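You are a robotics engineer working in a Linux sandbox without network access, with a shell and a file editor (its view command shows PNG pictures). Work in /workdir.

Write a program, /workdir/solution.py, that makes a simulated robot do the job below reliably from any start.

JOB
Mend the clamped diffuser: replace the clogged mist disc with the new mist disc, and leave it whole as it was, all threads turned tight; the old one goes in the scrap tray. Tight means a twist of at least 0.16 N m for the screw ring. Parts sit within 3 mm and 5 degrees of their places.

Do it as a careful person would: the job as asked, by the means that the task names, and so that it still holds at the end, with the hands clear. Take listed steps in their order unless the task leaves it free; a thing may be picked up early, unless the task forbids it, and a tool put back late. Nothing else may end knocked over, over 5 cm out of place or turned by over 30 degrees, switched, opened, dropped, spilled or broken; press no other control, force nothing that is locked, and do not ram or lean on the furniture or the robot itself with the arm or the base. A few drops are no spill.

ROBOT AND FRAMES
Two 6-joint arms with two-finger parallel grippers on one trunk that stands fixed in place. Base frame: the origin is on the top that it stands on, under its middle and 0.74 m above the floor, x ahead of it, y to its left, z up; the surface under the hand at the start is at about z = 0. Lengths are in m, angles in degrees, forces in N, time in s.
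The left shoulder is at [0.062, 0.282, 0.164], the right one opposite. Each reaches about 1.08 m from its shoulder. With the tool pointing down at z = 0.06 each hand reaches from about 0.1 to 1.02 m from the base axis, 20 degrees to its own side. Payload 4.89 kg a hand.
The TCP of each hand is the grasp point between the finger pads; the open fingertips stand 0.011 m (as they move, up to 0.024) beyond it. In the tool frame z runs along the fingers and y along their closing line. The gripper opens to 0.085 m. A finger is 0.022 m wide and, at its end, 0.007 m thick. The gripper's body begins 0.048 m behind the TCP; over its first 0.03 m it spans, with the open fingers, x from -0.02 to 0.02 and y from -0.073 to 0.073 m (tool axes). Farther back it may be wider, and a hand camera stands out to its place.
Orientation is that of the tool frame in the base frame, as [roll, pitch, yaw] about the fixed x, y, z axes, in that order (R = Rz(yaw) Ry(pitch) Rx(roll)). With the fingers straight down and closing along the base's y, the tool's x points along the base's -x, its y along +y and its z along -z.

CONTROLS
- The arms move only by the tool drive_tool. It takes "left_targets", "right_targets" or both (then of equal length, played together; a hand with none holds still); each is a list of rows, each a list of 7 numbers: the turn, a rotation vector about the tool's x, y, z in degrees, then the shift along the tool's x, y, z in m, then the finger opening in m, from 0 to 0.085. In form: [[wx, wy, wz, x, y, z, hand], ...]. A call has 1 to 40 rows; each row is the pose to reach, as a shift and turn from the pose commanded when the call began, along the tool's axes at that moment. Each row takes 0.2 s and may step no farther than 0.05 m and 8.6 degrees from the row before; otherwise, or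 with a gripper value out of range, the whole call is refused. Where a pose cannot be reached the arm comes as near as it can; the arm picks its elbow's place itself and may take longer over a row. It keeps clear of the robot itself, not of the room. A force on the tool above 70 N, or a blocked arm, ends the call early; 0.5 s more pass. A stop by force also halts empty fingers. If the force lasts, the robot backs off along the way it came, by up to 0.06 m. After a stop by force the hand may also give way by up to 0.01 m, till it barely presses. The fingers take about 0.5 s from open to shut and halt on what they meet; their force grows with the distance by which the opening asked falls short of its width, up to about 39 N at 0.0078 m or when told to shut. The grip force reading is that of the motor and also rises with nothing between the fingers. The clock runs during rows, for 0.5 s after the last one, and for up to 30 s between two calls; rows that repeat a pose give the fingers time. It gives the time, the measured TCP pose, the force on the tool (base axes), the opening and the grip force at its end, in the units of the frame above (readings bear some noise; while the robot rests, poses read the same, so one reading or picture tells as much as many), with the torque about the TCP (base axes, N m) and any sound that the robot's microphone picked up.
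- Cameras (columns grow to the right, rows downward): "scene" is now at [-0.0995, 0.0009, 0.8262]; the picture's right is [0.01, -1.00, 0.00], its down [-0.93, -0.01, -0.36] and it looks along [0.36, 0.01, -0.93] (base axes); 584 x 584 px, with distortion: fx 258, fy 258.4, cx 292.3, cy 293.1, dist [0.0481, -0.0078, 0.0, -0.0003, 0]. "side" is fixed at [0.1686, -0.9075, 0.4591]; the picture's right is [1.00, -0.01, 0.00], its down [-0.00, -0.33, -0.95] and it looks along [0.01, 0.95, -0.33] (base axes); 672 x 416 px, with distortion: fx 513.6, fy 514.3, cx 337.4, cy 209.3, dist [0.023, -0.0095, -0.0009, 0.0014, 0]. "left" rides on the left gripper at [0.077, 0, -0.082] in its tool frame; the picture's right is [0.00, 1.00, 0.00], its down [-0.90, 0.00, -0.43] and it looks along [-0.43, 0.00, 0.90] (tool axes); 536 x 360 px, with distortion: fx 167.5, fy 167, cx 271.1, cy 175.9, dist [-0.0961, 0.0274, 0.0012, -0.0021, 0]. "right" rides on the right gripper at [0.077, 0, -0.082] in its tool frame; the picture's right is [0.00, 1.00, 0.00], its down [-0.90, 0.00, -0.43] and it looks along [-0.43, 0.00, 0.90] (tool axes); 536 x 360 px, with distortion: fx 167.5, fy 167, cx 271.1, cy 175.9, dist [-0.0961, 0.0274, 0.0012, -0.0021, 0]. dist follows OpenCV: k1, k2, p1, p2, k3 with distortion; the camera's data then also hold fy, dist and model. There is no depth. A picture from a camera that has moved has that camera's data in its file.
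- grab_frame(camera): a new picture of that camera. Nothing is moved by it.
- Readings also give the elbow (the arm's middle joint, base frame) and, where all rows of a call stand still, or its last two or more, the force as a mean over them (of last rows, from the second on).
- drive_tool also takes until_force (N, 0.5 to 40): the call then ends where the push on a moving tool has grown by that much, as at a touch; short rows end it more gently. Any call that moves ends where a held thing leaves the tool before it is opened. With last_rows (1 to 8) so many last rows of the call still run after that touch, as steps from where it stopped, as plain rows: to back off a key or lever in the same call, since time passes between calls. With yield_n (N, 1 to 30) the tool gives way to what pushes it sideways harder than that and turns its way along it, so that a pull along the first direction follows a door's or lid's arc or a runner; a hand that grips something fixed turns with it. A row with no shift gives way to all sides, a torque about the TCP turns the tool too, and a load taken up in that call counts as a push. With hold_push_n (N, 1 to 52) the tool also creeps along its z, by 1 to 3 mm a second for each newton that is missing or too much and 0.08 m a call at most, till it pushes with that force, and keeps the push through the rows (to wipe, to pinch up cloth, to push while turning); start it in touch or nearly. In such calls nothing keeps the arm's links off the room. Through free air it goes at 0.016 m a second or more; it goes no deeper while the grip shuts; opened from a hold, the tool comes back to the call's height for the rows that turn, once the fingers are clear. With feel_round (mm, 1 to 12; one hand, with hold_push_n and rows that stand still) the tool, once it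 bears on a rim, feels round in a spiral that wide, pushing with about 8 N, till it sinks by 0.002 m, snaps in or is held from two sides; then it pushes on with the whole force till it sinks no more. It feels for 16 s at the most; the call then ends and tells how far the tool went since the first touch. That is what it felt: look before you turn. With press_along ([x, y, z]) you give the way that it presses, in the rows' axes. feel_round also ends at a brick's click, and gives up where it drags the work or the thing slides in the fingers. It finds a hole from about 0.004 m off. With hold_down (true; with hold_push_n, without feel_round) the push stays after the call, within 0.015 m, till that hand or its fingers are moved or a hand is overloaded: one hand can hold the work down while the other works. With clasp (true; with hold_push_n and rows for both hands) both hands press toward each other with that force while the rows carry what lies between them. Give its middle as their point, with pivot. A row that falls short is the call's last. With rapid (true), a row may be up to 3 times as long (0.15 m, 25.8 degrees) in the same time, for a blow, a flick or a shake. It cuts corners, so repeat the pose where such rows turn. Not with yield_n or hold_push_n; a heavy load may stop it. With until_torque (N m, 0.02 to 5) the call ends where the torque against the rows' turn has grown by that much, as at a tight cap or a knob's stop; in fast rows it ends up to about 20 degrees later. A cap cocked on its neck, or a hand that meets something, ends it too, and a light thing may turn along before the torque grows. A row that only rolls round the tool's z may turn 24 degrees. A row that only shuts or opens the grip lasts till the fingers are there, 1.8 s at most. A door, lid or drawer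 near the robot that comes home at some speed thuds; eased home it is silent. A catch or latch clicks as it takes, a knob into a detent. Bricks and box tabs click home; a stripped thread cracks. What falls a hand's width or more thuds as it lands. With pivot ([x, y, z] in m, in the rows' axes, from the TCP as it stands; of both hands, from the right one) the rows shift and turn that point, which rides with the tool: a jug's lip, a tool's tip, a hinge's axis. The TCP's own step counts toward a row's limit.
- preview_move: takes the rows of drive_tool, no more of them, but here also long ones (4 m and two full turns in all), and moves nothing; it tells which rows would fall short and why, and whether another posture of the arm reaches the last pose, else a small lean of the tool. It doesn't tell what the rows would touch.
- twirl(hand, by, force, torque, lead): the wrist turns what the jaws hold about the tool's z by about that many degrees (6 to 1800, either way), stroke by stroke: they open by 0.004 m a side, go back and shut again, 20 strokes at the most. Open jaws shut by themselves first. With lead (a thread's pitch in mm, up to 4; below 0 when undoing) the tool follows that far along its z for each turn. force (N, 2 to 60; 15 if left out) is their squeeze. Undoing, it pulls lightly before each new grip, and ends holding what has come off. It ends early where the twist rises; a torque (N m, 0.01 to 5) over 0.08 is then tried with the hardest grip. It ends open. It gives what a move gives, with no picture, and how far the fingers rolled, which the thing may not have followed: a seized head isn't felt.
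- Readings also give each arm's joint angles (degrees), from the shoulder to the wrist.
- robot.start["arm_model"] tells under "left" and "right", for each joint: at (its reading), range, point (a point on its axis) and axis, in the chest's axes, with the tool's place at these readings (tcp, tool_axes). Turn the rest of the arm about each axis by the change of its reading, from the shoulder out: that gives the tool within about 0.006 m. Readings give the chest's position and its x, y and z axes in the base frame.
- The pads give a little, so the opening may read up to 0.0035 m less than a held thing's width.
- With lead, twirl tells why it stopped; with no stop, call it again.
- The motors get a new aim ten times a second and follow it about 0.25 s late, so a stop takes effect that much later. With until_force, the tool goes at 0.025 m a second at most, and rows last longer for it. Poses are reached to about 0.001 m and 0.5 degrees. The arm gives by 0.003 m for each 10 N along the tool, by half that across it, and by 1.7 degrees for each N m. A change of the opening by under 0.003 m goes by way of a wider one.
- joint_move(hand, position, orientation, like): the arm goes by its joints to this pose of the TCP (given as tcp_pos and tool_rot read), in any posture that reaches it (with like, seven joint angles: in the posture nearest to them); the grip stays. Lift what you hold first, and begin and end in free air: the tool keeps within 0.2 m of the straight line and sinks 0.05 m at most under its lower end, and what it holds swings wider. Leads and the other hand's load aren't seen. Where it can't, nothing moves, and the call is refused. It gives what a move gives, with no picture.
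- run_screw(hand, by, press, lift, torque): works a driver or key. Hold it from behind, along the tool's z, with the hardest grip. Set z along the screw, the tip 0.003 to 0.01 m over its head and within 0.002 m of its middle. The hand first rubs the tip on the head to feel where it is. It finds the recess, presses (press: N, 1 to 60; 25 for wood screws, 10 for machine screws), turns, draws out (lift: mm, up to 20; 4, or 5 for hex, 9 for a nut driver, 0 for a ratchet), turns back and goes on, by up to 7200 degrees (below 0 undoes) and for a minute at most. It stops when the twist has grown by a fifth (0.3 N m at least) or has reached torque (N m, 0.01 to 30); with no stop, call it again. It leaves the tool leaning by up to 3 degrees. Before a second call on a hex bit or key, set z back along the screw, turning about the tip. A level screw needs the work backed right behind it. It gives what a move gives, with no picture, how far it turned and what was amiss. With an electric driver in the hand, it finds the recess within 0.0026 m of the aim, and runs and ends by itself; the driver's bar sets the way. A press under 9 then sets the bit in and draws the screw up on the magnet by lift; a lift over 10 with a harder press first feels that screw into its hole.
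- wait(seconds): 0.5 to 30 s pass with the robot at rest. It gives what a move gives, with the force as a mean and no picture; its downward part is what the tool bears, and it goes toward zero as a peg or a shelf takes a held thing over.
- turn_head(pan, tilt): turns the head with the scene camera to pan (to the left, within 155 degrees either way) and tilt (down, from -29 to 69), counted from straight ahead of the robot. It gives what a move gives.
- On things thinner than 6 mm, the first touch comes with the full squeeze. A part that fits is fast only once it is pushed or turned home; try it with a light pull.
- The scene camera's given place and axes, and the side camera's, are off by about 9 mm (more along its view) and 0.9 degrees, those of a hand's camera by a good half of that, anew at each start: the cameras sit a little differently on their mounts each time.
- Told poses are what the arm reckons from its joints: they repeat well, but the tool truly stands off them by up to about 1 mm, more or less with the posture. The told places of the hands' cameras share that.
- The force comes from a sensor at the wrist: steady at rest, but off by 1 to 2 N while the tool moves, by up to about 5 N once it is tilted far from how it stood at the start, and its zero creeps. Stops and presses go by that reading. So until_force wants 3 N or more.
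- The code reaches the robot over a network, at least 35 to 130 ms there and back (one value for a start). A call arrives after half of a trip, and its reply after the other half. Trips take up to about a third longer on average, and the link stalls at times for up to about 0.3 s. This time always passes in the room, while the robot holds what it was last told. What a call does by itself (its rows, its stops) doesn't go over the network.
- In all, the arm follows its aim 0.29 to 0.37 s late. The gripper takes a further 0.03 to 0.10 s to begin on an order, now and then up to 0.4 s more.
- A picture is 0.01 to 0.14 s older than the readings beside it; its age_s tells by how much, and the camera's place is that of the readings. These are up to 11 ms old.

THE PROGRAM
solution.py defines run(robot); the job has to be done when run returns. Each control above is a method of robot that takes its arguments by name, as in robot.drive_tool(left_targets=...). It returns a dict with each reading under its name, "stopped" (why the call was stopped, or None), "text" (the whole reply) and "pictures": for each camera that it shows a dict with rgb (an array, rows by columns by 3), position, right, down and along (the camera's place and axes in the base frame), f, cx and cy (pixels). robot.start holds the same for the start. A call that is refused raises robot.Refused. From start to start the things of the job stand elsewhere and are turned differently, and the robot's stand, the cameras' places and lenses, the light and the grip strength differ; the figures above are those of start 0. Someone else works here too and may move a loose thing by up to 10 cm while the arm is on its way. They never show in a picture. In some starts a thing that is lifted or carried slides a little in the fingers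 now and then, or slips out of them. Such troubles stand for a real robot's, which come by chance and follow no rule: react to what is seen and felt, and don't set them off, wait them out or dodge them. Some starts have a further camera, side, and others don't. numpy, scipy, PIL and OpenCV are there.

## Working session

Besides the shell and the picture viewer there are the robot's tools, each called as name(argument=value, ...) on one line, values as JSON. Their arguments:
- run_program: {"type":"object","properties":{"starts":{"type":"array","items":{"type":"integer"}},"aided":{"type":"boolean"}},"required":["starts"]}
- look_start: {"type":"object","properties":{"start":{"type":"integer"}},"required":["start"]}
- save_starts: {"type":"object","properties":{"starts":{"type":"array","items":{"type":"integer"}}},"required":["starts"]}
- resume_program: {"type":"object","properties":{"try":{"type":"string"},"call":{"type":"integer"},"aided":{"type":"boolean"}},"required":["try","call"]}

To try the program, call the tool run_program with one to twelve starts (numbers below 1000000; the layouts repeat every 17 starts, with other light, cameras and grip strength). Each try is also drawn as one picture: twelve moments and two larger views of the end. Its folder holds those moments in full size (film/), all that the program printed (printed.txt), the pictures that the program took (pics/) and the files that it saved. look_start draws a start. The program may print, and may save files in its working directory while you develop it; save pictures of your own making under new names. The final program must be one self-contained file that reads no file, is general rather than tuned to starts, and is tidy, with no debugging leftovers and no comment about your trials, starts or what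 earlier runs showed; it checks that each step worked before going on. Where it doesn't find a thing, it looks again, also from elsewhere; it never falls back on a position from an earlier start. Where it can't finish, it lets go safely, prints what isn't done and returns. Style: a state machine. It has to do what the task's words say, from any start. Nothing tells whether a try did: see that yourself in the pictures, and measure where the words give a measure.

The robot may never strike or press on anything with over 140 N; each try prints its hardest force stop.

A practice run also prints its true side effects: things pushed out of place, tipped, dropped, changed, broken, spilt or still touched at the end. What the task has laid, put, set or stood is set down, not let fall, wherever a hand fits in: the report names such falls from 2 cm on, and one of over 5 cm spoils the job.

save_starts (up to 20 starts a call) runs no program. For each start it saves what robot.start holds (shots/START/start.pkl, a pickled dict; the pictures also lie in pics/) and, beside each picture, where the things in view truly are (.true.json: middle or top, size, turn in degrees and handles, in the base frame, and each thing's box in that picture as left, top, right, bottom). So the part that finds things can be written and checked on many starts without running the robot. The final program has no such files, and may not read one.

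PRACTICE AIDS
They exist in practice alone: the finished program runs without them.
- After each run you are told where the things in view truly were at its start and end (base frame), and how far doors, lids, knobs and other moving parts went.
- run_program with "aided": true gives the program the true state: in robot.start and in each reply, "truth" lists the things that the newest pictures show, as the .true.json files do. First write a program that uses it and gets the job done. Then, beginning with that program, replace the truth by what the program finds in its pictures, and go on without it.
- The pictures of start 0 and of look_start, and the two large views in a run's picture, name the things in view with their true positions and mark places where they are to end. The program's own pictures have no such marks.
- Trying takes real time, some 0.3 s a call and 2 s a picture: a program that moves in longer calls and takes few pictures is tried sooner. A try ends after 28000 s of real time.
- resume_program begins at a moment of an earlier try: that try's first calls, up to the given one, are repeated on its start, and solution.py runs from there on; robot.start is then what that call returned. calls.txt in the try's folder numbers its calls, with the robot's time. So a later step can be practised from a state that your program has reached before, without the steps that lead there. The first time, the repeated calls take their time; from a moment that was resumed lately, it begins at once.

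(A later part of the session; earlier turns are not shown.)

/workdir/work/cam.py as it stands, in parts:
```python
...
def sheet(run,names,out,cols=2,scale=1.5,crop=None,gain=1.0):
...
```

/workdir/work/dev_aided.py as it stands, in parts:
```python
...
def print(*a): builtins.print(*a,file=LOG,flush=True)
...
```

```bash
cd /workdir; ls; ls work; cat work/p0_head.py work/p1_geom.py work/dev_aided.py; nproc
```

```text
pics
runs
shots
solution.py
start0
work
cam.py
dev_aided.py
devlib.py
fit0.py
fit1.py
leaf.png
mast.png
p0_head.py
p1_geom.py
scenes0.png
scenes1.png
scenes2.png
sides0.png
sides1.png
v.png
"""Mends the clamped diffuser: the clogged mist disc is replaced with the new one.

A state machine leads through the job.  All things are found with the hand
cameras, which are calibrated on the diffuser itself.  The tools always point
down, so a hand's pose is (x, y, z, wrist), the wrist being the tool's turn
against the heading of its arm.  Lengths are in m, angles in degrees.
"""
from dataclasses import dataclass

import cv2
import numpy as np
from scipy import ndimage
from scipy.optimize import least_squares
from scipy.spatial.distance import cdist
from scipy.spatial.transform import Rotation


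# ------------------------------------------------------------ robot and room

SIGN = {"left": 1, "right": -1}
ARM_BASE = {side: np.array([0.06, 0.42 * sign]) for side, sign in SIGN.items()}
SHOULDER_Z, UPPER_ARM, FOREARM = 0.164, 0.425, 0.392
TOOL_OFFSET, WRIST_LENGTH, TOOL_LENGTH = 0.134, 0.1, 0.242
NEAREST, FARTHEST = 0.258, 0.86
WIDE_OPEN = 0.085
SAFE_Z = 0.33
AMPLE = 0.025


def pointing_down(yaw):
    return Rotation.from_euler("z", yaw, degrees=True).as_matrix() @ np.diag([-1.0, 1.0, -1.0])


def heading(side, xy):
    """The way an arm faces when its tool is over xy."""
    offset = np.asarray(xy)[..., :2] - ARM_BASE[side]
    distance = np.maximum(np.linalg.norm(offset, axis=-1), TOOL_OFFSET)
    return np.degrees(np.arctan2(offset[..., 1], offset[..., 0])
                      + SIGN[side] * np.arcsin(TOOL_OFFSET / distance))


def in_reach(side, xy):
    distance = np.linalg.norm(np.asarray(xy)[..., :2] - ARM_BASE[side], axis=-1)
    return (distance >= NEAREST) & (distance <= FARTHEST) & (np.abs(heading(side, xy)) < 150)


def resting_pose(side, outward):
    """A pose high above the table, with the arm turned away from the middle."""
    angle = np.radians(SIGN[side] * outward)
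    ahead = np.array([np.cos(angle), np.sin(angle)])
    inward = SIGN[side] * np.array([ahead[1], -ahead[0]])
    return np.r_[ARM_BASE[side] + 0.45 * ahead + TOOL_OFFSET * inward, 0.40, 0.0]


def fingertip_depth(opening):
    return 0.024 - 0.013 * (opening / WIDE_OPEN) ** 3


def arm_balls(side, poses, opening, load=None):
    """Balls that cover an arm and its load: centres (poses, balls, 3) and radii."""
    poses = np.atleast_2d(poses)
    up = np.array([0.0, 0.0, 1.0])

    def level(degrees):
        return np.c_[np.cos(np.radians(degrees)), np.sin(np.radians(degrees)), 0 * degrees]

    facing = heading(side, poses)
    ahead, inward = level(facing), level(facing - 90 * SIGN[side])
    across, closing = level(facing + poses[:, 3]), level(facing + poses[:, 3] + 90)
    tcp = poses[:, :3]
    shoulder = np.r_[ARM_BASE[side], SHOULDER_Z] + 0 * tcp
    wrist = tcp + TOOL_LENGTH * up - WRIST_LENGTH * ahead - TOOL_OFFSET * inward
    out, rise = ((wrist - shoulder) * ahead).sum(1), wrist[:, 2] - SHOULDER_Z
    span = np.hypot(out, rise)
    lean = np.arctan2(out, rise) - np.arccos(np.clip(
        (UPPER_ARM ** 2 + span ** 2 - FOREARM ** 2) / (2 * UPPER_ARM * span), -1, 1))
    elbow = shoulder + UPPER_ARM * (np.sin(lean)[:, None] * ahead + np.cos(lean)[:, None] * up)
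    links = [
        (shoulder + 0.06 * inward, shoulder + 0.155 * inward, 0.066, 3),
        (shoulder + 0.138 * inward, elbow + 0.138 * inward, 0.056, 9),
        (elbow + 0.155 * inward, elbow, 0.064, 4),
        (elbow, wrist, 0.044, 9),
        (wrist - 0.015 * inward, wrist + TOOL_OFFSET * inward, 0.045, 5),
        (wrist + TOOL_OFFSET * inward - 0.02 * ahead, tcp + TOOL_LENGTH * up, 0.045, 4),
        (tcp + 0.26 * up, tcp + 0.085 * up, 0.042, 6),
    ]
    balls = [(a + t * (b - a), radius) for a, b, radius, count in links for t in np.linspace(0, 1, count)]
    for way in (-1, 1):
        finger = tcp + way * opening / 2 * closing
        balls += [(finger + way * 0.002 * closing + (0.011 - fingertip_depth(opening)) * up, 0.011),
                  (finger + way * 0.006 * closing + 0.008 * up, 0.012),
                  (finger + way * 0.010 * closing + 0.030 * up, 0.016),
                  (tcp + way * (0.034 + opening / 4) * closing + 0.062 * up, 0.02)]
    balls += [(tcp - 0.085 * across + 0.098 * up, 0.026), (tcp + 0.034 * across + 0.075 * up, 0.026)]
    if load:
        balls.append((tcp - (load.grasp - load.radius * 0.7) * up, load.radius * 1.2))
    return np.stack([centre for centre, _ in balls], axis=1), np.array([radius for _, radius in balls])


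def post_distance(points, x, y, radius, top):
    """Signed distance from an upright cylinder that stands on the table."""
    aside = np.hypot(points[..., 0] - x, points[..., 1] - y) - radius
    above = points[..., 2] - top
    return np.hypot(np.maximum(aside, 0), np.maximum(above, 0)) + np.minimum(np.maximum(aside, above), 0)


def mast_distance(points):
    """Distance from the robot's camera mast: its foot, its bracket and its pole."""
    foot = post_distance(points, 0.0, 0.0, 0.05, 0.08)
    beyond = np.abs(points - [-0.02, 0.0, 0.1]) - [0.096, 0.029, 0.017]
    bracket = np.linalg.norm(np.maximum(beyond, 0), axis=-1) + np.minimum(beyond.max(-1), 0)
    root, way = np.array([-0.003, 0.0, 0.115]), np.array([-0.218, 0.0, 0.976])
    along = np.clip((points - root) @ way, 0, 0.7)
    pole = np.linalg.norm(points - root - along[..., None] * way, axis=-1) - 0.021
    head = np.linalg.norm(points - [-0.15, 0.0, 0.8], axis=-1) - 0.12
    return np.minimum.reduce([foot, bracket, pole, head])


class Room:
    """What stands in the arms' way: the robot, the job's things and other clutter."""

    CELL = 0.01
    CORNER = np.array([-0.4, -0.8, 0.0])
    SHAPE = (110, 160, 45)

    def __init__(self):
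        self.posts = {}
        self.arms = {}
        self.clutter = None
        self.bare = None

    def distance(self, points, ignore=()):
        """Distance of points from all that stands still."""
        found = [mast_distance(points)]
        found += [post_distance(points, *post) for name, post in self.posts.items() if name not in ignore]
        if self.clutter is not None:
            cells = np.moveaxis((points - self.CORNER) / self.CELL, -1, 0)
            found.append(ndimage.map_coordinates(self.clutter, cells, order=1, cval=1.0))
        return np.minimum.reduce(found)

    def clearance(self, side, poses, opening, load=None, ignore=(), other_pose=None):
        """For each pose, the gap between the arm and the nearest obstacle."""
        poses = np.atleast_2d(poses)
        other = "left" if side == "right" else "right"
        centres, radii = arm_balls(side, poses, opening, load)
        theirs, their_radii = arm_balls(other, self.arms[other] if other_pose is None else other_pose, WIDE_OPEN)
        to_arm = (cdist(centres.reshape(-1, 3), theirs[0]) - their_radii).min(1).reshape(centres.shape[:2])
        gaps = np.minimum.reduce([self.distance(centres, ignore), to_arm,
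                                  post_distance(centres, *ARM_BASE[other], 0.076, 0.1),
                                  post_distance(centres, *ARM_BASE[other], 0.064, 0.24)])
        return np.where(in_reach(side, poses), (gaps - radii).min(1), -1.0)

    def best_wrist(self, side, spot, opening, load=None, ignore=(), other_pose=None, near=0.0):
        """The wrist angle with most room for going down to spot, and that room."""
        wrists = np.arange(-105.0, 106.0, 15.0)
        lifts = (0.0, 0.02, 0.05, 0.09)
        poses = [[spot[0], spot[1], spot[2] + lift, wrist] for wrist in wrists for lift in lifts]
        gaps = self.clearance(side, poses, opening, load, ignore, other_pose).reshape(len(wrists), -1).min(1)
        best = np.argmax(np.minimum(gaps, AMPLE) - 1e-5 * np.abs(wrists - near))
        return wrists[best], gaps[best]

    def route(self, side, start, goal, opening, load=None):
        """A low, short and clear way from start to goal (up, across, down), or None."""
        lowest = max(start[2], goal[2])
        heights = [lowest] + [z for z in (0.11, 0.14, 0.17, 0.21, 0.27, SAFE_Z, 0.4) if z > lowest + 0.015]
        at_ends = self.clearance(side, [start, goal], opening, load)
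        detours = [np.array([x, y]) for x in (0.14, 0.22, 0.30, 0.40) for y in np.arange(-0.3, 0.31, 0.1)]
        best_cost, best = np.inf, None
        for via in [None] + detours:
            for z in heights:
                corners = [start, np.r_[start[:2], z, start[3]], np.r_[goal[:2], z, goal[3]], goal]
                if via is not None:
                    before, after = np.linalg.norm(via - start[:2]), np.linalg.norm(via - goal[:2])
                    corners.insert(2, np.r_[via, z, np.interp(before, [0, before + after], [start[3], goal[3]])])
                cost = np.linalg.norm(np.diff(np.array(corners)[:, :3], axis=0), axis=1).sum()
                if cost >= best_cost:
                    continue
                poses = np.array(subdivide(corners, 0.015, 10.0))
                gaps = self.clearance(side, poses, opening, load)
                cost += 0.5 * (np.maximum(1 - gaps / AMPLE, 0) ** 2).sum()
                if cost < best_cost and gaps.min() > min(0.004, at_ends.min() - 0.003):
                    best_cost, best = cost, corners
        return best


def subdivide(corners, step, turn):
    """Poses along the straight pieces between corners, the first corner left out."""
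    poses = []
    for a, b in zip(corners, corners[1:]):
        count = int(np.ceil(max(np.linalg.norm(b[:3] - a[:3]) / step, abs(b[3] - a[3]) / turn) - 1e-3))
        poses += [a + (b - a) * k / count for k in range(1, count + 1)]
    return poses or [corners[-1]]


import pickle,builtins
LOG=open('log.txt','w')
def print(*a): builtins.print(*a,file=LOG,flush=True)
np.set_printoptions(suppress=True,linewidth=200)
@dataclass(frozen=True)
class Part:
    name:str; radius:float; height:float; seated:float; grasp:float; squeeze:float; slack:float
CHIMNEY=Part('diffuser chimney',0.03,0.064,0.076,0.031,0.0075,0.018)
RING=Part('screw ring',0.023,0.022,0.079,0.0285,0.008,0.016)
OLD=Part('clogged mist disc',0.012,0.018,0.080,0.0335,0.007,0.012)
NEW=Part('mist disc',0.012,0.018,0.080,0.0335,0.007,0.016)
class Hand:
    def __init__(s,robot,side,room):
        s.robot,s.side,s.room=robot,side,room; s.reply=robot.start; s.opening=WIDE_OPEN; s.load=None
        s.aim=s.position; s.frame=s.rotation; s.room.arms[side]=s.pose; s.n=0
    def read(s,n): return s.reply[f'{s.side}_{n}']
    @property
    def position(s): return np.array(s.read('tcp_pos'),float)
    @property
    def rotation(s): return Rotation.from_euler('xyz',s.read('tool_rot'),degrees=True).as_matrix()
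    @property
    def pose(s): return np.r_[s.position,SIGN[s.side]*s.read('joint angles')[6]]
    def note(s,reply,aim=None,frame=None):
        s.reply=reply
        if aim is None or reply['stopped'] or np.linalg.norm(aim-s.position)>0.003:
            s.aim,s.frame=s.position,s.rotation
            if reply['stopped'] is None and aim is not None: print('   !! short by',(s.position-aim).round(4),[l[:200] for l in reply['text'].split('\n') if 'short' in l])
        else:
            s.aim=aim+0.25*(s.position-aim)
            s.frame=frame@Rotation.from_rotvec(0.25*Rotation.from_matrix(frame.T@s.rotation).as_rotvec()).as_matrix()
        s.room.arms[s.side]=s.pose
    def drive(s,poses,**kw):
        poses=list(poses)
        while poses:
            rows=[]
            for p in poses[:40]:
                fr=pointing_down(heading(s.side,p)+p[3]); turn=Rotation.from_matrix(s.frame.T@fr).as_rotvec(degrees=True)
                if np.linalg.norm(turn)>170: break
                rows.append([float(v) for v in (*turn,*(s.frame.T@(p[:3]-s.aim)),s.opening)]); last=(p[:3],fr)
            poses=poses[len(rows):]
            s.note(s.robot.drive_tool(**{s.side+'_targets':rows},**kw),*last)
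            if s.reply['stopped']: return False
        return True
    def follow(s,corners,step=0.035,**kw):
        out=[]
        for p in subdivide([s.pose]+list(corners),step,6.):
            prev=out[-1] if out else s.pose
            n=int(np.ceil(abs(heading(s.side,p)+p[3]-heading(s.side,prev)-prev[3])/7.5)) or 1
            out+=[prev+(p-prev)*k/n for k in range(1,n+1)]
        return s.drive(out,**kw)
    def travel(s,goal):
        t=time.process_time()
        r=s.room.route(s.side,s.pose,np.array(goal,float),max(s.opening,s.read('opening')),s.load)
        if r is None: raise RuntimeError(f'no route {s.pose} {goal}')
        ok=s.follow(r[1:]); 
        if len(r)>4 or not ok: print('   travel',s.side,np.round(r[2],3),'->',np.round(goal,3),ok,s.reply['stopped'],'cpu %.1f'%(time.process_time()-t))
        return ok
    def grip(s,o):
        s.opening=o; s.note(s.robot.drive_tool(**{s.side+'_targets':[[0,0,0,0,0,0,float(o)]]}),s.aim,s.frame)
    def show(s,tag):
        print(tag,s.side,'t',s.reply['clock'],s.pose.round(4),'F',s.read('ft_force'),'M',s.read('moment'),'o',s.read('opening'),'g',s.read('grip_force'),(s.reply['stopped'] or '')[:110])
    def snap(s,tag):
        r=s.robot.grab_frame(camera=s.side); COUNT[0]+=1
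        pickle.dump({'pic':r['pictures'][s.side],'side':s.side,'read':{k:v for k,v in s.reply.items() if k not in('pictures','arm_model','truth')},'truth':r['truth']},open(f'{COUNT[0]:03d}_{tag}.pkl','wb'))
        for t in r['truth']:
            if 'centre' in t and t['name']!='scrap tray':
                TRUE[t['name']]=t
            elif 'top' in t: TRUE['tray']=t
        for k,t in TRUE.items():
            c=np.array(t.get('centre',t.get('top')))
            if k in SEEN and np.linalg.norm(c-SEEN[k])>0.004 and not (s.load and s.load.name==k): print('   CHANGED',k,SEEN[k],c,t.get('tilt'),'at',tag,r.get('clock'))
            SEEN[k]=c
        if s.load: t=TRUE[s.load.name]; print('   in hand',tag,((np.array(t['centre'])-s.position)@s.rotation*1000).round(1),'tilt',t['tilt'],'o',s.read('opening'))
import time
SEEN={}; COUNT=[0]; TRUE={}
def run(robot):
    room=Room(); H={k:Hand(robot,k,room) for k in SIGN}
    for t in robot.start['truth']:
        TRUE[t['name'] if 'top' not in t else 'tray']=t
    for h in H.values():
        h.follow([np.r_[h.pose[:2],0.4,h.pose[3]]]); 
    order=sorted(H.values(),key=lambda h:-SIGN[h.side]*h.pose[1])
    for h in order: h.travel(resting_pose(h.side,20))
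    for h in H.values():
        sg=SIGN[h.side]
        for k,p in enumerate(([0.42,0.27*sg,0.38,0],[0.21,0.13*sg,0.35,-10*sg],[0.21,0.13*sg,0.35,-115*sg])):
            h.follow([np.array(p,float)]); h.snap(f'survey{k}')
        h.follow([np.array([0.35,0.25*sg,0.38,-40*sg])]+[resting_pose(h.side,o) for o in (20,45,70,95)],step=0.048)
    X=np.array(TRUE[CHIMNEY.name]['centre'][:2]); print(TRUE)
    g=np.stack(np.meshgrid(*[np.arange(n) for n in Room.SHAPE],indexing='ij'),-1)*Room.CELL+Room.CORNER; occ=np.zeros(Room.SHAPE,bool)
    if 'kitchen roll' in TRUE: occ|=post_distance(g,*TRUE['kitchen roll']['centre'][:2],0.056,0.23)<0
    if 'leaflet' in TRUE:
        t=TRUE['leaflet']; a=np.radians(t['yaw']); d=g[...,:2]-t['centre'][:2]; u=d@[np.cos(a),np.sin(a)]; v=d@[-np.sin(a),np.cos(a)]
        occ|=(abs(u)<0.21)&(abs(v)<0.097)&(g[...,2]<(v+0.1)*1.4+0.01)
    room.clutter=ndimage.distance_transform_edt(~occ)*Room.CELL-0.005
    room.posts={'body':(*X,0.043,0.083),CHIMNEY.name:(*X,0.03,0.14),'tray':(*TRUE['tray']['top'][:2],0.08,0.025)}
    if NEW.name in TRUE: room.posts[NEW.name]=(*TRUE[NEW.name]['centre'][:2],0.012,0.018)
    main=H['left' if X[1]>0 else 'right']; far=H['right' if X[1]>0 else 'left']
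    def unpark(h): h.follow([resting_pose(h.side,o) for o in (70,45,20)],step=0.048)
    def park(h): h.travel(resting_pose(h.side,20)); h.follow([resting_pose(h.side,o) for o in (45,70,95)],step=0.048)
    def calib(h,top,tag):
        w,gap=room.best_wrist(h.side,[*X,0.107],0.07,ignore=('body',CHIMNEY.name,RING.name,OLD.name,NEW.name)); print('wrist',h.side,w,gap)
        for k,(z,ww) in enumerate(((0.11,0),(0.04,-135),(0.04,-45),(0.04,45),(0.04,135))):
            h.travel([*X,top+z,ww]); h.snap(f'{tag}{k}')
        return w
    def pick(h,part,xy,foot,w):
        h.grip(2*part.radius+part.slack)
        h.travel([*xy,foot+part.height+0.045,w]); h.snap('hover_'+part.name.replace(' ','_'))
        t=TRUE[part.name]
        if np.linalg.norm(np.array(t['centre'][:2])-xy)>0.004:
            print('MOVED',part.name,xy,t); xy=np.array(t['centre'][:2]); room.posts[part.name]=(*xy,part.radius,foot+part.height)
            if not in_reach(h.side,xy): raise RuntimeError('moved out of reach')
            w,_=room.best_wrist(h.side,[*xy,foot+part.grasp],h.opening,ignore=(part.name,)); return pick(h,part,xy,foot,w)
        xy=np.array(t['centre'][:2])
        h.follow([np.r_[xy,foot+part.grasp,w]],step=0.01,until_force=10); h.grip(2*part.radius-part.squeeze); h.show('gripped '+part.name)
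        if h.read('grip_force')<5: h.snap('missed'); raise RuntimeError(f'MISSED {TRUE[part.name]}')
        h.load=part; room.posts.pop(part.name,None); h.snap('gripped_'+part.name.replace(' ','_'))
    def lift(h,dz):
        ok=h.follow([h.pose+[0,0,dz,0]],step=0.01); h.snap('lifted_'+h.load.name.replace(' ','_'))
        if not ok: h.show('LIFT STOP'); lost(h)
    def lost(h):
        part=h.load; h.load=None; h.note(robot.wait(seconds=2)); h.grip(WIDE_OPEN); h.snap('lost'); h.follow([np.r_[h.pose[:2],0.25,h.pose[3]]]); h.snap('lost'); raise RuntimeError(f'LOST {TRUE[part.name]}')
    def put(h,xy,foot,w,release=True,above=0.02):
        part=h.load
        if not h.travel([*xy,foot+part.grasp+above,w]): h.show('CARRY STOP'); lost(h)
        h.snap('over_'+part.name.replace(' ','_'))
        for k in range(3):
            h.follow([np.r_[xy,foot+part.grasp-0.004,w]],step=0.002,until_force=6); h.show('down, left %.1f'%(1000*(h.position[2]-foot-part.grasp)))
            if h.position[2]<foot+part.grasp+0.0015: break
        h.snap('down_'+part.name.replace(' ','_'))
        if release: letgo(h,xy,foot)
    def letgo(h,xy,foot):
        part=h.load; h.grip(2*part.radius+part.slack); h.load=None; h.follow([np.r_[xy,foot+part.height+0.045,h.pose[3]]],step=0.02); h.snap('placed_'+part.name.replace(' ','_'))
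        room.posts[part.name]=(*xy,part.radius,foot+part.height); print('   placed',TRUE[part.name]['centre'],TRUE[part.name]['tilt'])
    def spot(h,part):
        best=None
        for r in (0.11,0.14,0.17,0.2):
            for a in range(0,360,20):
                p=X+r*np.array([np.cos(np.radians(a)),np.sin(np.radians(a))])
                if not in_reach(h.side,p) or not (0.0<p[0]<(0.3 if X[1]>0 else 0.25)): continue
                w,gap=room.best_wrist(h.side,[*p,part.grasp],WIDE_OPEN,part)
                sc=min(gap,0.03)+min(float(room.distance(np.array([[*p,0.01]]))[0]),0.08)-0.05*r
                if best is None or sc>best[0]: best=(sc,p,w,gap)
        print('spot',best); return best[1],best[2]
    try:
        unpark(main); W=calib(main,0.14,'cal')
        pick(main,CHIMNEY,X,CHIMNEY.seated,W); room.posts[RING.name]=(*X,0.023,0.101); lift(main,0.045)
        pc,wc=spot(main,CHIMNEY); put(main,pc,0,wc)
        pick(main,RING,X,RING.seated,W)
        for k in range(3):
            main.note(robot.twirl(hand=main.side,by=-1260,force=25,lead=-2)); main.show('twirl '+str([main.reply.get(k) for k in('fingers rolled','strokes')]))
            if main.reply['stopped']: break
        main.opening=0.046-RING.squeeze; main.snap('off'); room.posts[OLD.name]=(*X,0.012,0.098); lift(main,0.02)
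        pr,wr=spot(main,RING); put(main,pr,0,wr)
        pick(main,OLD,X,OLD.seated,W); lift(main,0.025)
        T=np.array(TRUE['tray']['top'][:2]); wt,gap=room.best_wrist(main.side,[*T,0.0375],0.04,OLD,ignore=('tray',)); put(main,T,0.004,wt,above=0.045)
        main.travel([*X,0.14,W]); main.snap('bare')
        if NEW.name not in TRUE: raise RuntimeError('disc unseen')
        D=np.array(TRUE[NEW.name]['centre'][:2]); h=main; Wn=W
        wd,gap=room.best_wrist(main.side,[*D,NEW.grasp],0.04,ignore=(NEW.name,)); print('disc gap main',gap)
        if gap<0.01:
            outs=(20,45,70,95,120,145); gaps=[room.best_wrist(far.side,[*D,NEW.grasp],0.04,ignore=(NEW.name,),other_pose=resting_pose(main.side,o)) for o in outs]; print(gaps)
            k=int(np.argmax([min(g[1],0.035)-0.001*i for i,g in enumerate(gaps)])); wd=gaps[k][0]
            main.travel(resting_pose(main.side,20)); main.follow([resting_pose(main.side,o) for o in outs[:k+1]],step=0.048); unpark(far); h=far; Wn=calib(far,0.1,'calfar')
        pick(h,NEW,D,0,wd); lift(h,0.03); put(h,X,NEW.seated,Wn)
        if h is far:
            park(far); main.follow([resting_pose(main.side,o) for o in outs[:k+1][::-1]],step=0.048)
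        pick(main,RING,pr,0,wr); lift(main,0.03); put(main,X,RING.seated+0.005,W,release=False,above=0.025)
        for k in range(3):
            main.note(robot.twirl(hand=main.side,by=1260,force=25,lead=2,torque=0.22)); main.show('twirl '+str([main.reply.get(k) for k in('fingers rolled','strokes')])); print(main.reply['stopped'])
            if main.reply['stopped']: break
        main.opening=main.read('opening'); letgo(main,X,RING.seated)
        pick(main,CHIMNEY,pc,0,wc); lift(main,0.03); put(main,X,CHIMNEY.seated,W,above=0.04)
        main.travel(resting_pose(main.side,20))
    except RuntimeError as e:
        print('FAILED',e); builtins.print(str(e)[:150])
2
```

```bash
cd /workdir/work; cat cam.py fit0.py fit1.py; grep -h "in hand" ../runs/010_*/log.txt | head -80
```

```text
import pickle,cv2,numpy as np
def load(i): return pickle.load(open(f'/workdir/shots/{i}/start.pkl','rb'))
def K(p): return np.array([[p['f'],0,p['cx']],[0,p.get('fy',p['f']),p['cy']],[0,0,1.]])
def Rc(p): return np.array([p['right'],p['down'],p['along']],float)
def proj(p,X):
    X=np.atleast_2d(np.array(X,float)); c=(X-p['position'])@Rc(p).T
    return cv2.projectPoints(c,np.zeros(3),np.zeros(3),K(p),np.array(p.get('dist',np.zeros(5)),float))[0][:,0]
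def ray(p,uv):
    n=cv2.undistortPointsIter(np.array(uv,float).reshape(-1,1,2),K(p),np.array(p.get('dist',np.zeros(5)),float),None,None,(3,50,1e-9))[:,0]
    d=np.c_[n,np.ones(len(n))]@Rc(p); return d/np.linalg.norm(d,axis=1)[:,None]
def onz(p,uv,z):
    d=ray(p,uv); return p['position']+d*((z-p['position'][2])/d[:,2])[:,None]
def ony(p,uv,y):
    d=ray(p,uv); return p['position']+d*((y-p['position'][1])/d[:,1])[:,None]
def sheet(run,names,out,cols=2,scale=1.5,crop=None,gain=1.0):
    ims=[]
    for n in names:
        p=pickle.load(open(f'/workdir/runs/{run}/{n}.pkl','rb'))['pic']
        im=p['rgb'][:,:,::-1]
        if crop: im=im[crop[1]:crop[3],crop[0]:crop[2]]
        im=cv2.convertScaleAbs(cv2.resize(im,None,fx=scale,fy=scale,interpolation=cv2.INTER_CUBIC),alpha=gain)
        if ims: im=cv2.resize(im,ims[0].shape[1::-1])
        cv2.putText(im,n,(5,20),0,0.7,(0,0,255),2); ims.append(im)
    while len(ims)%cols: ims.append(ims[0]*0)
    cv2.imwrite('/workdir/work/'+out,np.vstack([np.hstack(ims[i:i+cols]) for i in range(0,len(ims),cols)]))
from cam import *
from scipy.spatial.transform import Rotation as Rot
from scipy.optimize import least_squares
from scipy.ndimage import map_coordinates
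def L(run,n): return pickle.load(open(f'/workdir/runs/{run}/{n}.pkl','rb'))
def corr(p,x):
    R=Rc(p); U,_,V=np.linalg.svd(R); R=U@V; q=dict(p); q['position']=np.array(p['position'])+x[:3]@R
    R2=Rot.from_rotvec(x[3:6]).as_matrix()@R; q['right'],q['down'],q['along']=R2; return q
if __name__=='__main__':
    for run,n in (('002_start0','a1'),('002_start0','a2'),('002_start0','a3'),('003_start0','b0'),('004_start0','c9')):
        d=L(run,n); p=d['pic']; r=d['read']
        R=Rot.from_euler('xyz',r['left_tool_rot'],degrees=True).as_matrix()
        print(n,(np.array(p['position'])-r['left_tcp_pos'])@R,(Rc(p)@R).round(4).tolist())
    ims=[]
    for run,n in (('003_start0','b0'),('003_start0','b6'),('004_start0','c3'),('004_start0','c9')):
        p=L(run,n)['pic']; im=p['rgb'][80:250,190:350,::-1]
        ims.append(cv2.resize(im,None,fx=5,fy=5,interpolation=cv2.INTER_CUBIC))
    cv2.imwrite('v.png',np.vstack([np.hstack(ims[:2]),np.hstack(ims[2:])]))
from fit0 import *
def circ(p,c,r,arc,n=48):
    a0=np.arctan2(p['position'][1]-c[1],p['position'][0]-c[0])
    a=a0+np.radians(np.linspace(arc[0],arc[1],n))
    P=lambda a,r:np.c_[c[0]+r*np.cos(a),c[1]+r*np.sin(a),c[2]+0*a]
    uv=proj(p,P(a,r)); t=proj(p,P(a+0.01,r))-uv; nn=np.c_[t[:,1],-t[:,0]]; nn/=np.linalg.norm(nn,axis=1)[:,None]
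    o=proj(p,P(a,r*1.05))-uv; nn*=np.sign((nn*o).sum(1))[:,None]
    return uv,nn
def edges(g,uv,nn,pol,w):
    s=np.arange(-w-1,w+1.01,0.25); pts=uv[:,None]+nn[:,None]*s[None,:,None]
    v=map_coordinates(g,[pts[...,1],pts[...,0]],order=3)
    d=(v[:,8:]-v[:,:-8])*pol; k=d.argmax(1); k=np.clip(k,1,d.shape[1]-2); i=np.arange(len(k))
    a,b,c=d[i,k-1],d[i,k],d[i,k+1]; off=np.clip(0.5*(a-c)/(a-2*b+c-1e-9),-1,1)
    return uv+nn*(s[4:-4][k]+off*0.25)[:,None],b
dims={'rim':[0.042,0.08],'rec':[0.032,0.08],'bore':[0.009,0.14],'ring':[0.023,0.101],'hole':[0.009,0.101],'disc':[0.012,0.098],'seat':[0.0125,0.088]}
ch=[('rim',(-100,100),-1),('bore',(0,360),1),('rec',(-50,50),1)]
views=[('002_start0','a1',ch),('002_start0','a2',ch),('002_start0','a3',ch),('003_start0','b0',ch),('002_start0','a0',[('bore',(0,360),1)]),
('003_start0','b6',[('rim',(0,360),-1),('ring',(100,260),1),('rec',(-60,60),1),('hole',(120,240),1)]),('004_start0','c3',[('rim',(0,360),-1),('disc',(100,260),1),('rec',(-60,60),1)]),('004_start0','c9',[('rim',(0,360),-1),('rec',(-60,60),1),('seat',(120,240),1)])]
names=list(dims); x=np.r_[np.zeros(6),0.12,0.05,np.array([dims[n] for n in names]).ravel()]; x0=x.copy()
P=[(L(r,n)['pic'],f) for r,n,f in views]
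G=[p['rgb'].astype(float).mean(2) for p,f in P]
def get(x,p,f):
    i=8+2*names.index(f[0]); return circ(corr(p,x),[x[6],x[7],x[i+1]],x[i],f[1])
for w in (6,4,3,2,2,1.5,1.5):
    E=[[edges(g,*get(x,p,f),f[2],w) for f in fs] for (p,fs),g in zip(P,G)]
    def res(x):
        o=[]
        for (p,fs),es in zip(P,E):
            for f,(e,b) in zip(fs,es):
                uv,nn=get(x,p,f); o.append(((e-uv)*nn).sum(1)*np.clip(b/30,0,1))
        pr=np.r_[[0.005]*3,[0.01]*3,0.002,0.002,[0.002]*(len(x)-8)]; pr[8+2*2+1]=pr[8+3*2+1]=pr[8+4*2+1]=pr[8+5*2+1]=1e-4
        return np.r_[np.concatenate(o),(x-x0)/pr]
    r=least_squares(res,x,loss='soft_l1',f_scale=0.3,x_scale=1e-3); x=r.x
    print(w,(x[:8]*1000).round(2),np.median(abs(r.fun)))
print({n:(x[8+2*i:10+2*i]*1000).round(2).tolist() for i,n in enumerate(names)})
for (p,fs),es in zip(P,E):
    print([(f[0],np.median(abs(((e-get(x,p,f)[0])*get(x,p,f)[1]).sum(1))).round(2),np.median(b).round()) for f,(e,b) in zip(fs,es)])
   in hand gripped_diffuser_chimney [ 0.3 -0.3 -1. ] tilt 0 o 0.06
   in hand lifted_diffuser_chimney [-0.2  0.1 -1.3] tilt 0 o 0.06
   in hand over_diffuser_chimney [-0.1  0.2 -1.5] tilt 0 o 0.06
   in hand down_diffuser_chimney [ 0.6  0.2 -0.9] tilt 0 o 0.06
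   in hand gripped_screw_ring [-0.1 -0.1 17.8] tilt 0 o 0.046
   in hand off [ 0.8  0.1 19.3] tilt 2 o 0.046
   in hand lifted_screw_ring [ 1.  -0.2 19.2] tilt 1 o 0.046
   in hand over_screw_ring [ 0.  -0.  19.3] tilt 2 o 0.046
   in hand down_screw_ring [ 0.9  0.2 18.4] tilt 2 o 0.046
   in hand gripped_clogged_mist_disc [-0.6 -0.2 24.8] tilt 0 o 0.0236
   in hand lifted_clogged_mist_disc [-0.7 -0.3 24.6] tilt 0 o 0.0236
   in hand over_clogged_mist_disc [-1.  -0.  24.7] tilt 0 o 0.0236
   in hand down_clogged_mist_disc [-1.  -0.1 25. ] tilt 0 o 0.0236
   in hand gripped_mist_disc [ 0.3 -0.  24.8] tilt 0 o 0.0236
   in hand lifted_mist_disc [ 0.5 -0.4 24.3] tilt 0 o 0.0236
   in hand over_mist_disc [ 0.6  0.3 25.3] tilt 0 o 0.0236
   in hand down_mist_disc [ 0.1  0.6 24.7] tilt 0 o 0.0236
   in hand gripped_screw_ring [-2.5 -0.2 16.9] tilt 0 o 0.046
   in hand lifted_screw_ring [-1.9 -0.4 16.6] tilt 0 o 0.046
   in hand over_screw_ring [-1.9 -0.  16.7] tilt 0 o 0.046
   in hand down_screw_ring [-1.6 -0.1 17.5] tilt 0 o 0.046
   in hand gripped_diffuser_chimney [-0.2  0.1 -0.7] tilt 0 o 0.06
   in hand lifted_diffuser_chimney [-0.4  0.1 -1. ] tilt 0 o 0.06
   in hand over_diffuser_chimney [-0.3 -0.1 -0.3] tilt 0 o 0.06
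   in hand down_diffuser_chimney [-0.3 -0.5 -0.8] tilt 0 o 0.06
   in hand gripped_diffuser_chimney [-0.3  0.1 -0.5] tilt 0 o 0.06
   in hand lifted_diffuser_chimney [-0.4 -0.  -0.3] tilt 0 o 0.06
   in hand over_diffuser_chimney [ 0.   0.1 -0.2] tilt 0 o 0.06
   in hand down_diffuser_chimney [-0.7  0.8  0. ] tilt 0 o 0.06
   in hand gripped_screw_ring [ 0.2  0.4 17.7] tilt 0 o 0.046
   in hand off [ 0.2 -0.3 17.7] tilt 1 o 0.0456
   in hand lifted_screw_ring [ 0.5 -0.4 18. ] tilt 1 o 0.0456
   in hand over_screw_ring [-0.5  0.  18.3] tilt 0 o 0.0456
   in hand down_screw_ring [-0.3 -0.3 17.8] tilt 0 o 0.0456
   in hand gripped_clogged_mist_disc [-0.5  0.3 25. ] tilt 0 o 0.0236
   in hand lifted_clogged_mist_disc [-0.6  0.5 24.5] tilt 0 o 0.0236
   in hand over_clogged_mist_disc [-0.5  1.  25.9] tilt 0 o 0.0236
   in hand down_clogged_mist_disc [-0.7  0.9 25.5] tilt 0 o 0.0236
   in hand gripped_mist_disc [-0.3 -0.5 24.9] tilt 0 o 0.0236
   in hand lifted_mist_disc [-0.4  0.4 24.9] tilt 0 o 0.0236
   in hand over_mist_disc [-0.4  0.  24.3] tilt 0 o 0.0236
   in hand down_mist_disc [-0.3 -0.2 24.5] tilt 0 o 0.0236
   in hand gripped_screw_ring [-0.4  0.1 17.7] tilt 0 o 0.0456
   in hand lifted_screw_ring [-0.7 -0.  17.5] tilt 0 o 0.0456
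   in hand over_screw_ring [-0.8  0.3 17.3] tilt 0 o 0.0456
   in hand down_screw_ring [-0.3  0.3 18.2] tilt 0 o 0.0456
   in hand gripped_diffuser_chimney [-0.4  0.5 -0.7] tilt 0 o 0.06
   in hand lifted_diffuser_chimney [-1.   0.8 -0.6] tilt 0 o 0.06
   in hand over_diffuser_chimney [-0.8  0.3 -0.9] tilt 0 o 0.06
   in hand down_diffuser_chimney [-0.1  0.2 -0.6] tilt 0 o 0.06
   in hand gripped_diffuser_chimney [ 0.8  0.2 -1.1] tilt 0 o 0.0597
   in hand lifted_diffuser_chimney [ 0.2 -0.5 -0.8] tilt 0 o 0.0597
   in hand over_diffuser_chimney [ 0.1  0.1 -1.4] tilt 0 o 0.0597
   in hand down_diffuser_chimney [-0.1 -0.4 -1.2] tilt 0 o 0.0597
   in hand gripped_screw_ring [-0.3  0.  18.3] tilt 0 o 0.0456
   in hand off [-0.2 -0.2 19. ] tilt 0 o 0.0456
   in hand lifted_screw_ring [-0.  -0.4 19. ] tilt 0 o 0.0456
   in hand over_screw_ring [-0.7 -0.4 19.2] tilt 0 o 0.0456
   in hand down_screw_ring [-0.7 -0.2 18.9] tilt 0 o 0.0456
   in hand gripped_clogged_mist_disc [-0.2  0.2 24.8] tilt 0 o 0.0238
   in hand lifted_clogged_mist_disc [-0.1  0.4 25.3] tilt 0 o 0.0238
   in hand over_clogged_mist_disc [-0.2 -0.5 24.2] tilt 0 o 0.0238
   in hand down_clogged_mist_disc [-0.4 -0.6 24.8] tilt 0 o 0.0238
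   in hand gripped_mist_disc [ 0.2  0.1 25.6] tilt 0 o 0.0238
   in hand lifted_mist_disc [-0.1  0.1 25.2] tilt 1 o 0.0238
   in hand over_mist_disc [-0.1 -0.2 25. ] tilt 1 o 0.0238
   in hand down_mist_disc [ 0.2 -0.5 25.6] tilt 1 o 0.0238
   in hand gripped_screw_ring [ 0.9  0.5 18.7] tilt 0 o 0.0456
   in hand lifted_screw_ring [ 1.5  0.1 18.5] tilt 0 o 0.0456
   in hand over_screw_ring [ 1.3 -0.3 18.8] tilt 0 o 0.0456
   in hand down_screw_ring [ 0.8  0.1 19.6] tilt 0 o 0.0456
   in hand gripped_diffuser_chimney [ 0.3 -0.1 -0.7] tilt 0 o 0.0597
   in hand lifted_diffuser_chimney [ 0.2  0.5 -1.2] tilt 0 o 0.0597
   in hand over_diffuser_chimney [ 0.2 -0.1 -0.7] tilt 0 o 0.0597
   in hand down_diffuser_chimney [-0.6  0.2 -0.4] tilt 0 o 0.0597
   in hand gripped_diffuser_chimney [-0.1 -0.4 -0.8] tilt 0 o 0.0596
   in hand lifted_diffuser_chimney [-0.3  0.1 -0.9] tilt 0 o 0.0596
   in hand over_diffuser_chimney [-0.4  0.2 -1.1] tilt 0 o 0.0596
   in hand down_diffuser_chimney [-0.4 -0.3 -0.6] tilt 0 o 0.0596
   in hand gripped_screw_ring [-0.2  0.3 18.2] tilt 0 o 0.0456
```

```bash
cd /workdir/work; cat > slides.py <<'E'
import glob,re,numpy as np
for f in sorted(glob.glob('../runs/010_*/log.txt')+glob.glob('../runs/008_*/printed.txt')):
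    prev=None
    for l in open(f):
        m=re.match(r'\s+in hand (\S+) \[(.*)\] tilt (\d+) o (\S+)',l)
        if not m: continue
        v=np.array(m[2].split(),float)
        if m[1].startswith('gripped'): prev=v; t0=int(m[3]); continue
        if np.linalg.norm(v-prev)>1.9 or int(m[3])>2: print(f.split('/')[2],m[1],prev,v,m[3],m[4])
        prev=v
E
python3 slides.py; ls ../runs/010_start2; ls ../runs; python3 -c "import cv2,scipy,numpy;print(cv2.__version__,scipy.__version__,numpy.__version__)"
```

```text
008_start1 over_mist_disc [-0.4 -0.1 24.9] [ 0.1  0.5 27.2] 0 0.0236
008_start1 lifted_screw_ring [ 0.1 -0.1 17.8] [-0.2 -0.1 13.6] 1 0.0456
008_start1 down_diffuser_chimney [ 0.2  0.1 -1.2] [0.3 0.5 3.6] 0 0.0595
008_start12 over_mist_disc [ 0.3 -0.4 24.7] [ 0.9 -0.2 27.6] 0 0.0236
008_start3 over_clogged_mist_disc [ 0.   0.5 25.1] [ 0.2 -0.1 28.4] 0 0.0231
008_start3 lifted_mist_disc [ -8.7 -11.4 131.4] [ -7.5 -11.9 161.5] 0 0.0169
008_start3 over_mist_disc [ -7.5 -11.9 161.5] [-197.6   10.   124.8] 0 0.0169
008_start3 down_mist_disc [-197.6   10.   124.8] [-198.2   10.5  103.5] 0 0.0169
008_start4 lifted_mist_disc [-41.5 -69.5 130.9] [-40.9 -68.  162. ] 0 0.0168
008_start4 over_mist_disc [-40.9 -68.  162. ] [-277.6  112.9  125. ] 0 0.0168
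008_start4 down_mist_disc [-277.6  112.9  125. ] [-277.9  113.1  103.4] 0 0.0168
010_start7 over_screw_ring [ 0.4  0.5 18.4] [-0.7 -0.  16.6] 1 0.0456
010_start7 over_clogged_mist_disc [-0.5 -0.4 24.3] [-0.4  0.3 28. ] 0 0.0238
010_start7 over_screw_ring [ 0.1 -0.3 17.7] [ 0.1 -0.  13.5] 0 0.0456
010_start8 down_screw_ring [-1.5  0.  17.5] [-0.2  0.5 17. ] 4 0.0456
001_survey0.pkl
002_survey1.pkl
003_survey2.pkl
004_survey0.pkl
005_survey1.pkl
006_survey2.pkl
007_cal0.pkl
008_cal1.pkl
009_cal2.pkl
010_cal3.pkl
011_cal4.pkl
012_hover_diffuser_chimney.pkl
013_gripped_diffuser_chimney.pkl
014_lifted_diffuser_chimney.pkl
015_over_diffuser_chimney.pkl
016_down_diffuser_chimney.pkl
017_placed_diffuser_chimney.pkl
018_hover_screw_ring.pkl
019_gripped_screw_ring.pkl
020_off.pkl
021_lifted_screw_ring.pkl
022_over_screw_ring.pkl
023_down_screw_ring.pkl
024_placed_screw_ring.pkl
025_hover_clogged_mist_disc.pkl
026_gripped_clogged_mist_disc.pkl
027_lifted_clogged_mist_disc.pkl
028_over_clogged_mist_disc.pkl
029_down_clogged_mist_disc.pkl
030_placed_clogged_mist_disc.pkl
031_bare.pkl
032_calfar0.pkl
033_calfar1.pkl
034_calfar2.pkl
035_calfar3.pkl
036_calfar4.pkl
037_hover_mist_disc.pkl
038_gripped_mist_disc.pkl
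039_lifted_mist_disc.pkl
040_over_mist_disc.pkl
041_down_mist_disc.pkl
042_placed_mist_disc.pkl
043_hover_screw_ring.pkl
044_gripped_screw_ring.pkl
045_lifted_screw_ring.pkl
046_over_screw_ring.pkl
047_down_screw_ring.pkl
048_placed_screw_ring.pkl
049_hover_diffuser_chimney.pkl
050_gripped_diffuser_chimney.pkl
051_lifted_diffuser_chimney.pkl
052_over_diffuser_chimney.pkl
053_down_diffuser_chimney.pkl
054_placed_diffuser_chimney.pkl
calls.txt
film
film.png
log.txt
pics
printed.txt
solution.py
002_start0
003_start0
004_start0
005_start0
006_start3
007_start3
008_start1
008_start12
008_start3
008_start4
009_start3
010_start10
010_start11
010_start13
010_start14
010_start15
010_start16
010_start2
010_start5
010_start6
010_start7
010_start8
010_start9
4.12.0 1.16.1 2.3.5
```

```bash
cd /workdir/work; python3 -c "
from cam import *
sheet('010_start2',['001_survey0','002_survey1','003_survey2','004_survey0','005_survey1','006_survey2'],'v.png',cols=2,scale=1.5)
sheet('010_start2',['007_cal0','008_cal1','009_cal2','012_hover_diffuser_chimney','014_lifted_diffuser_chimney','015_over_diffuser_chimney','017_placed_diffuser_chimney','018_hover_screw_ring','021_lifted_screw_ring','024_placed_screw_ring','025_hover_clogged_mist_disc','027_lifted_clogged_mist_disc'],'v2.png',cols=3,scale=1.1)
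"
```

```text
(no output)
```

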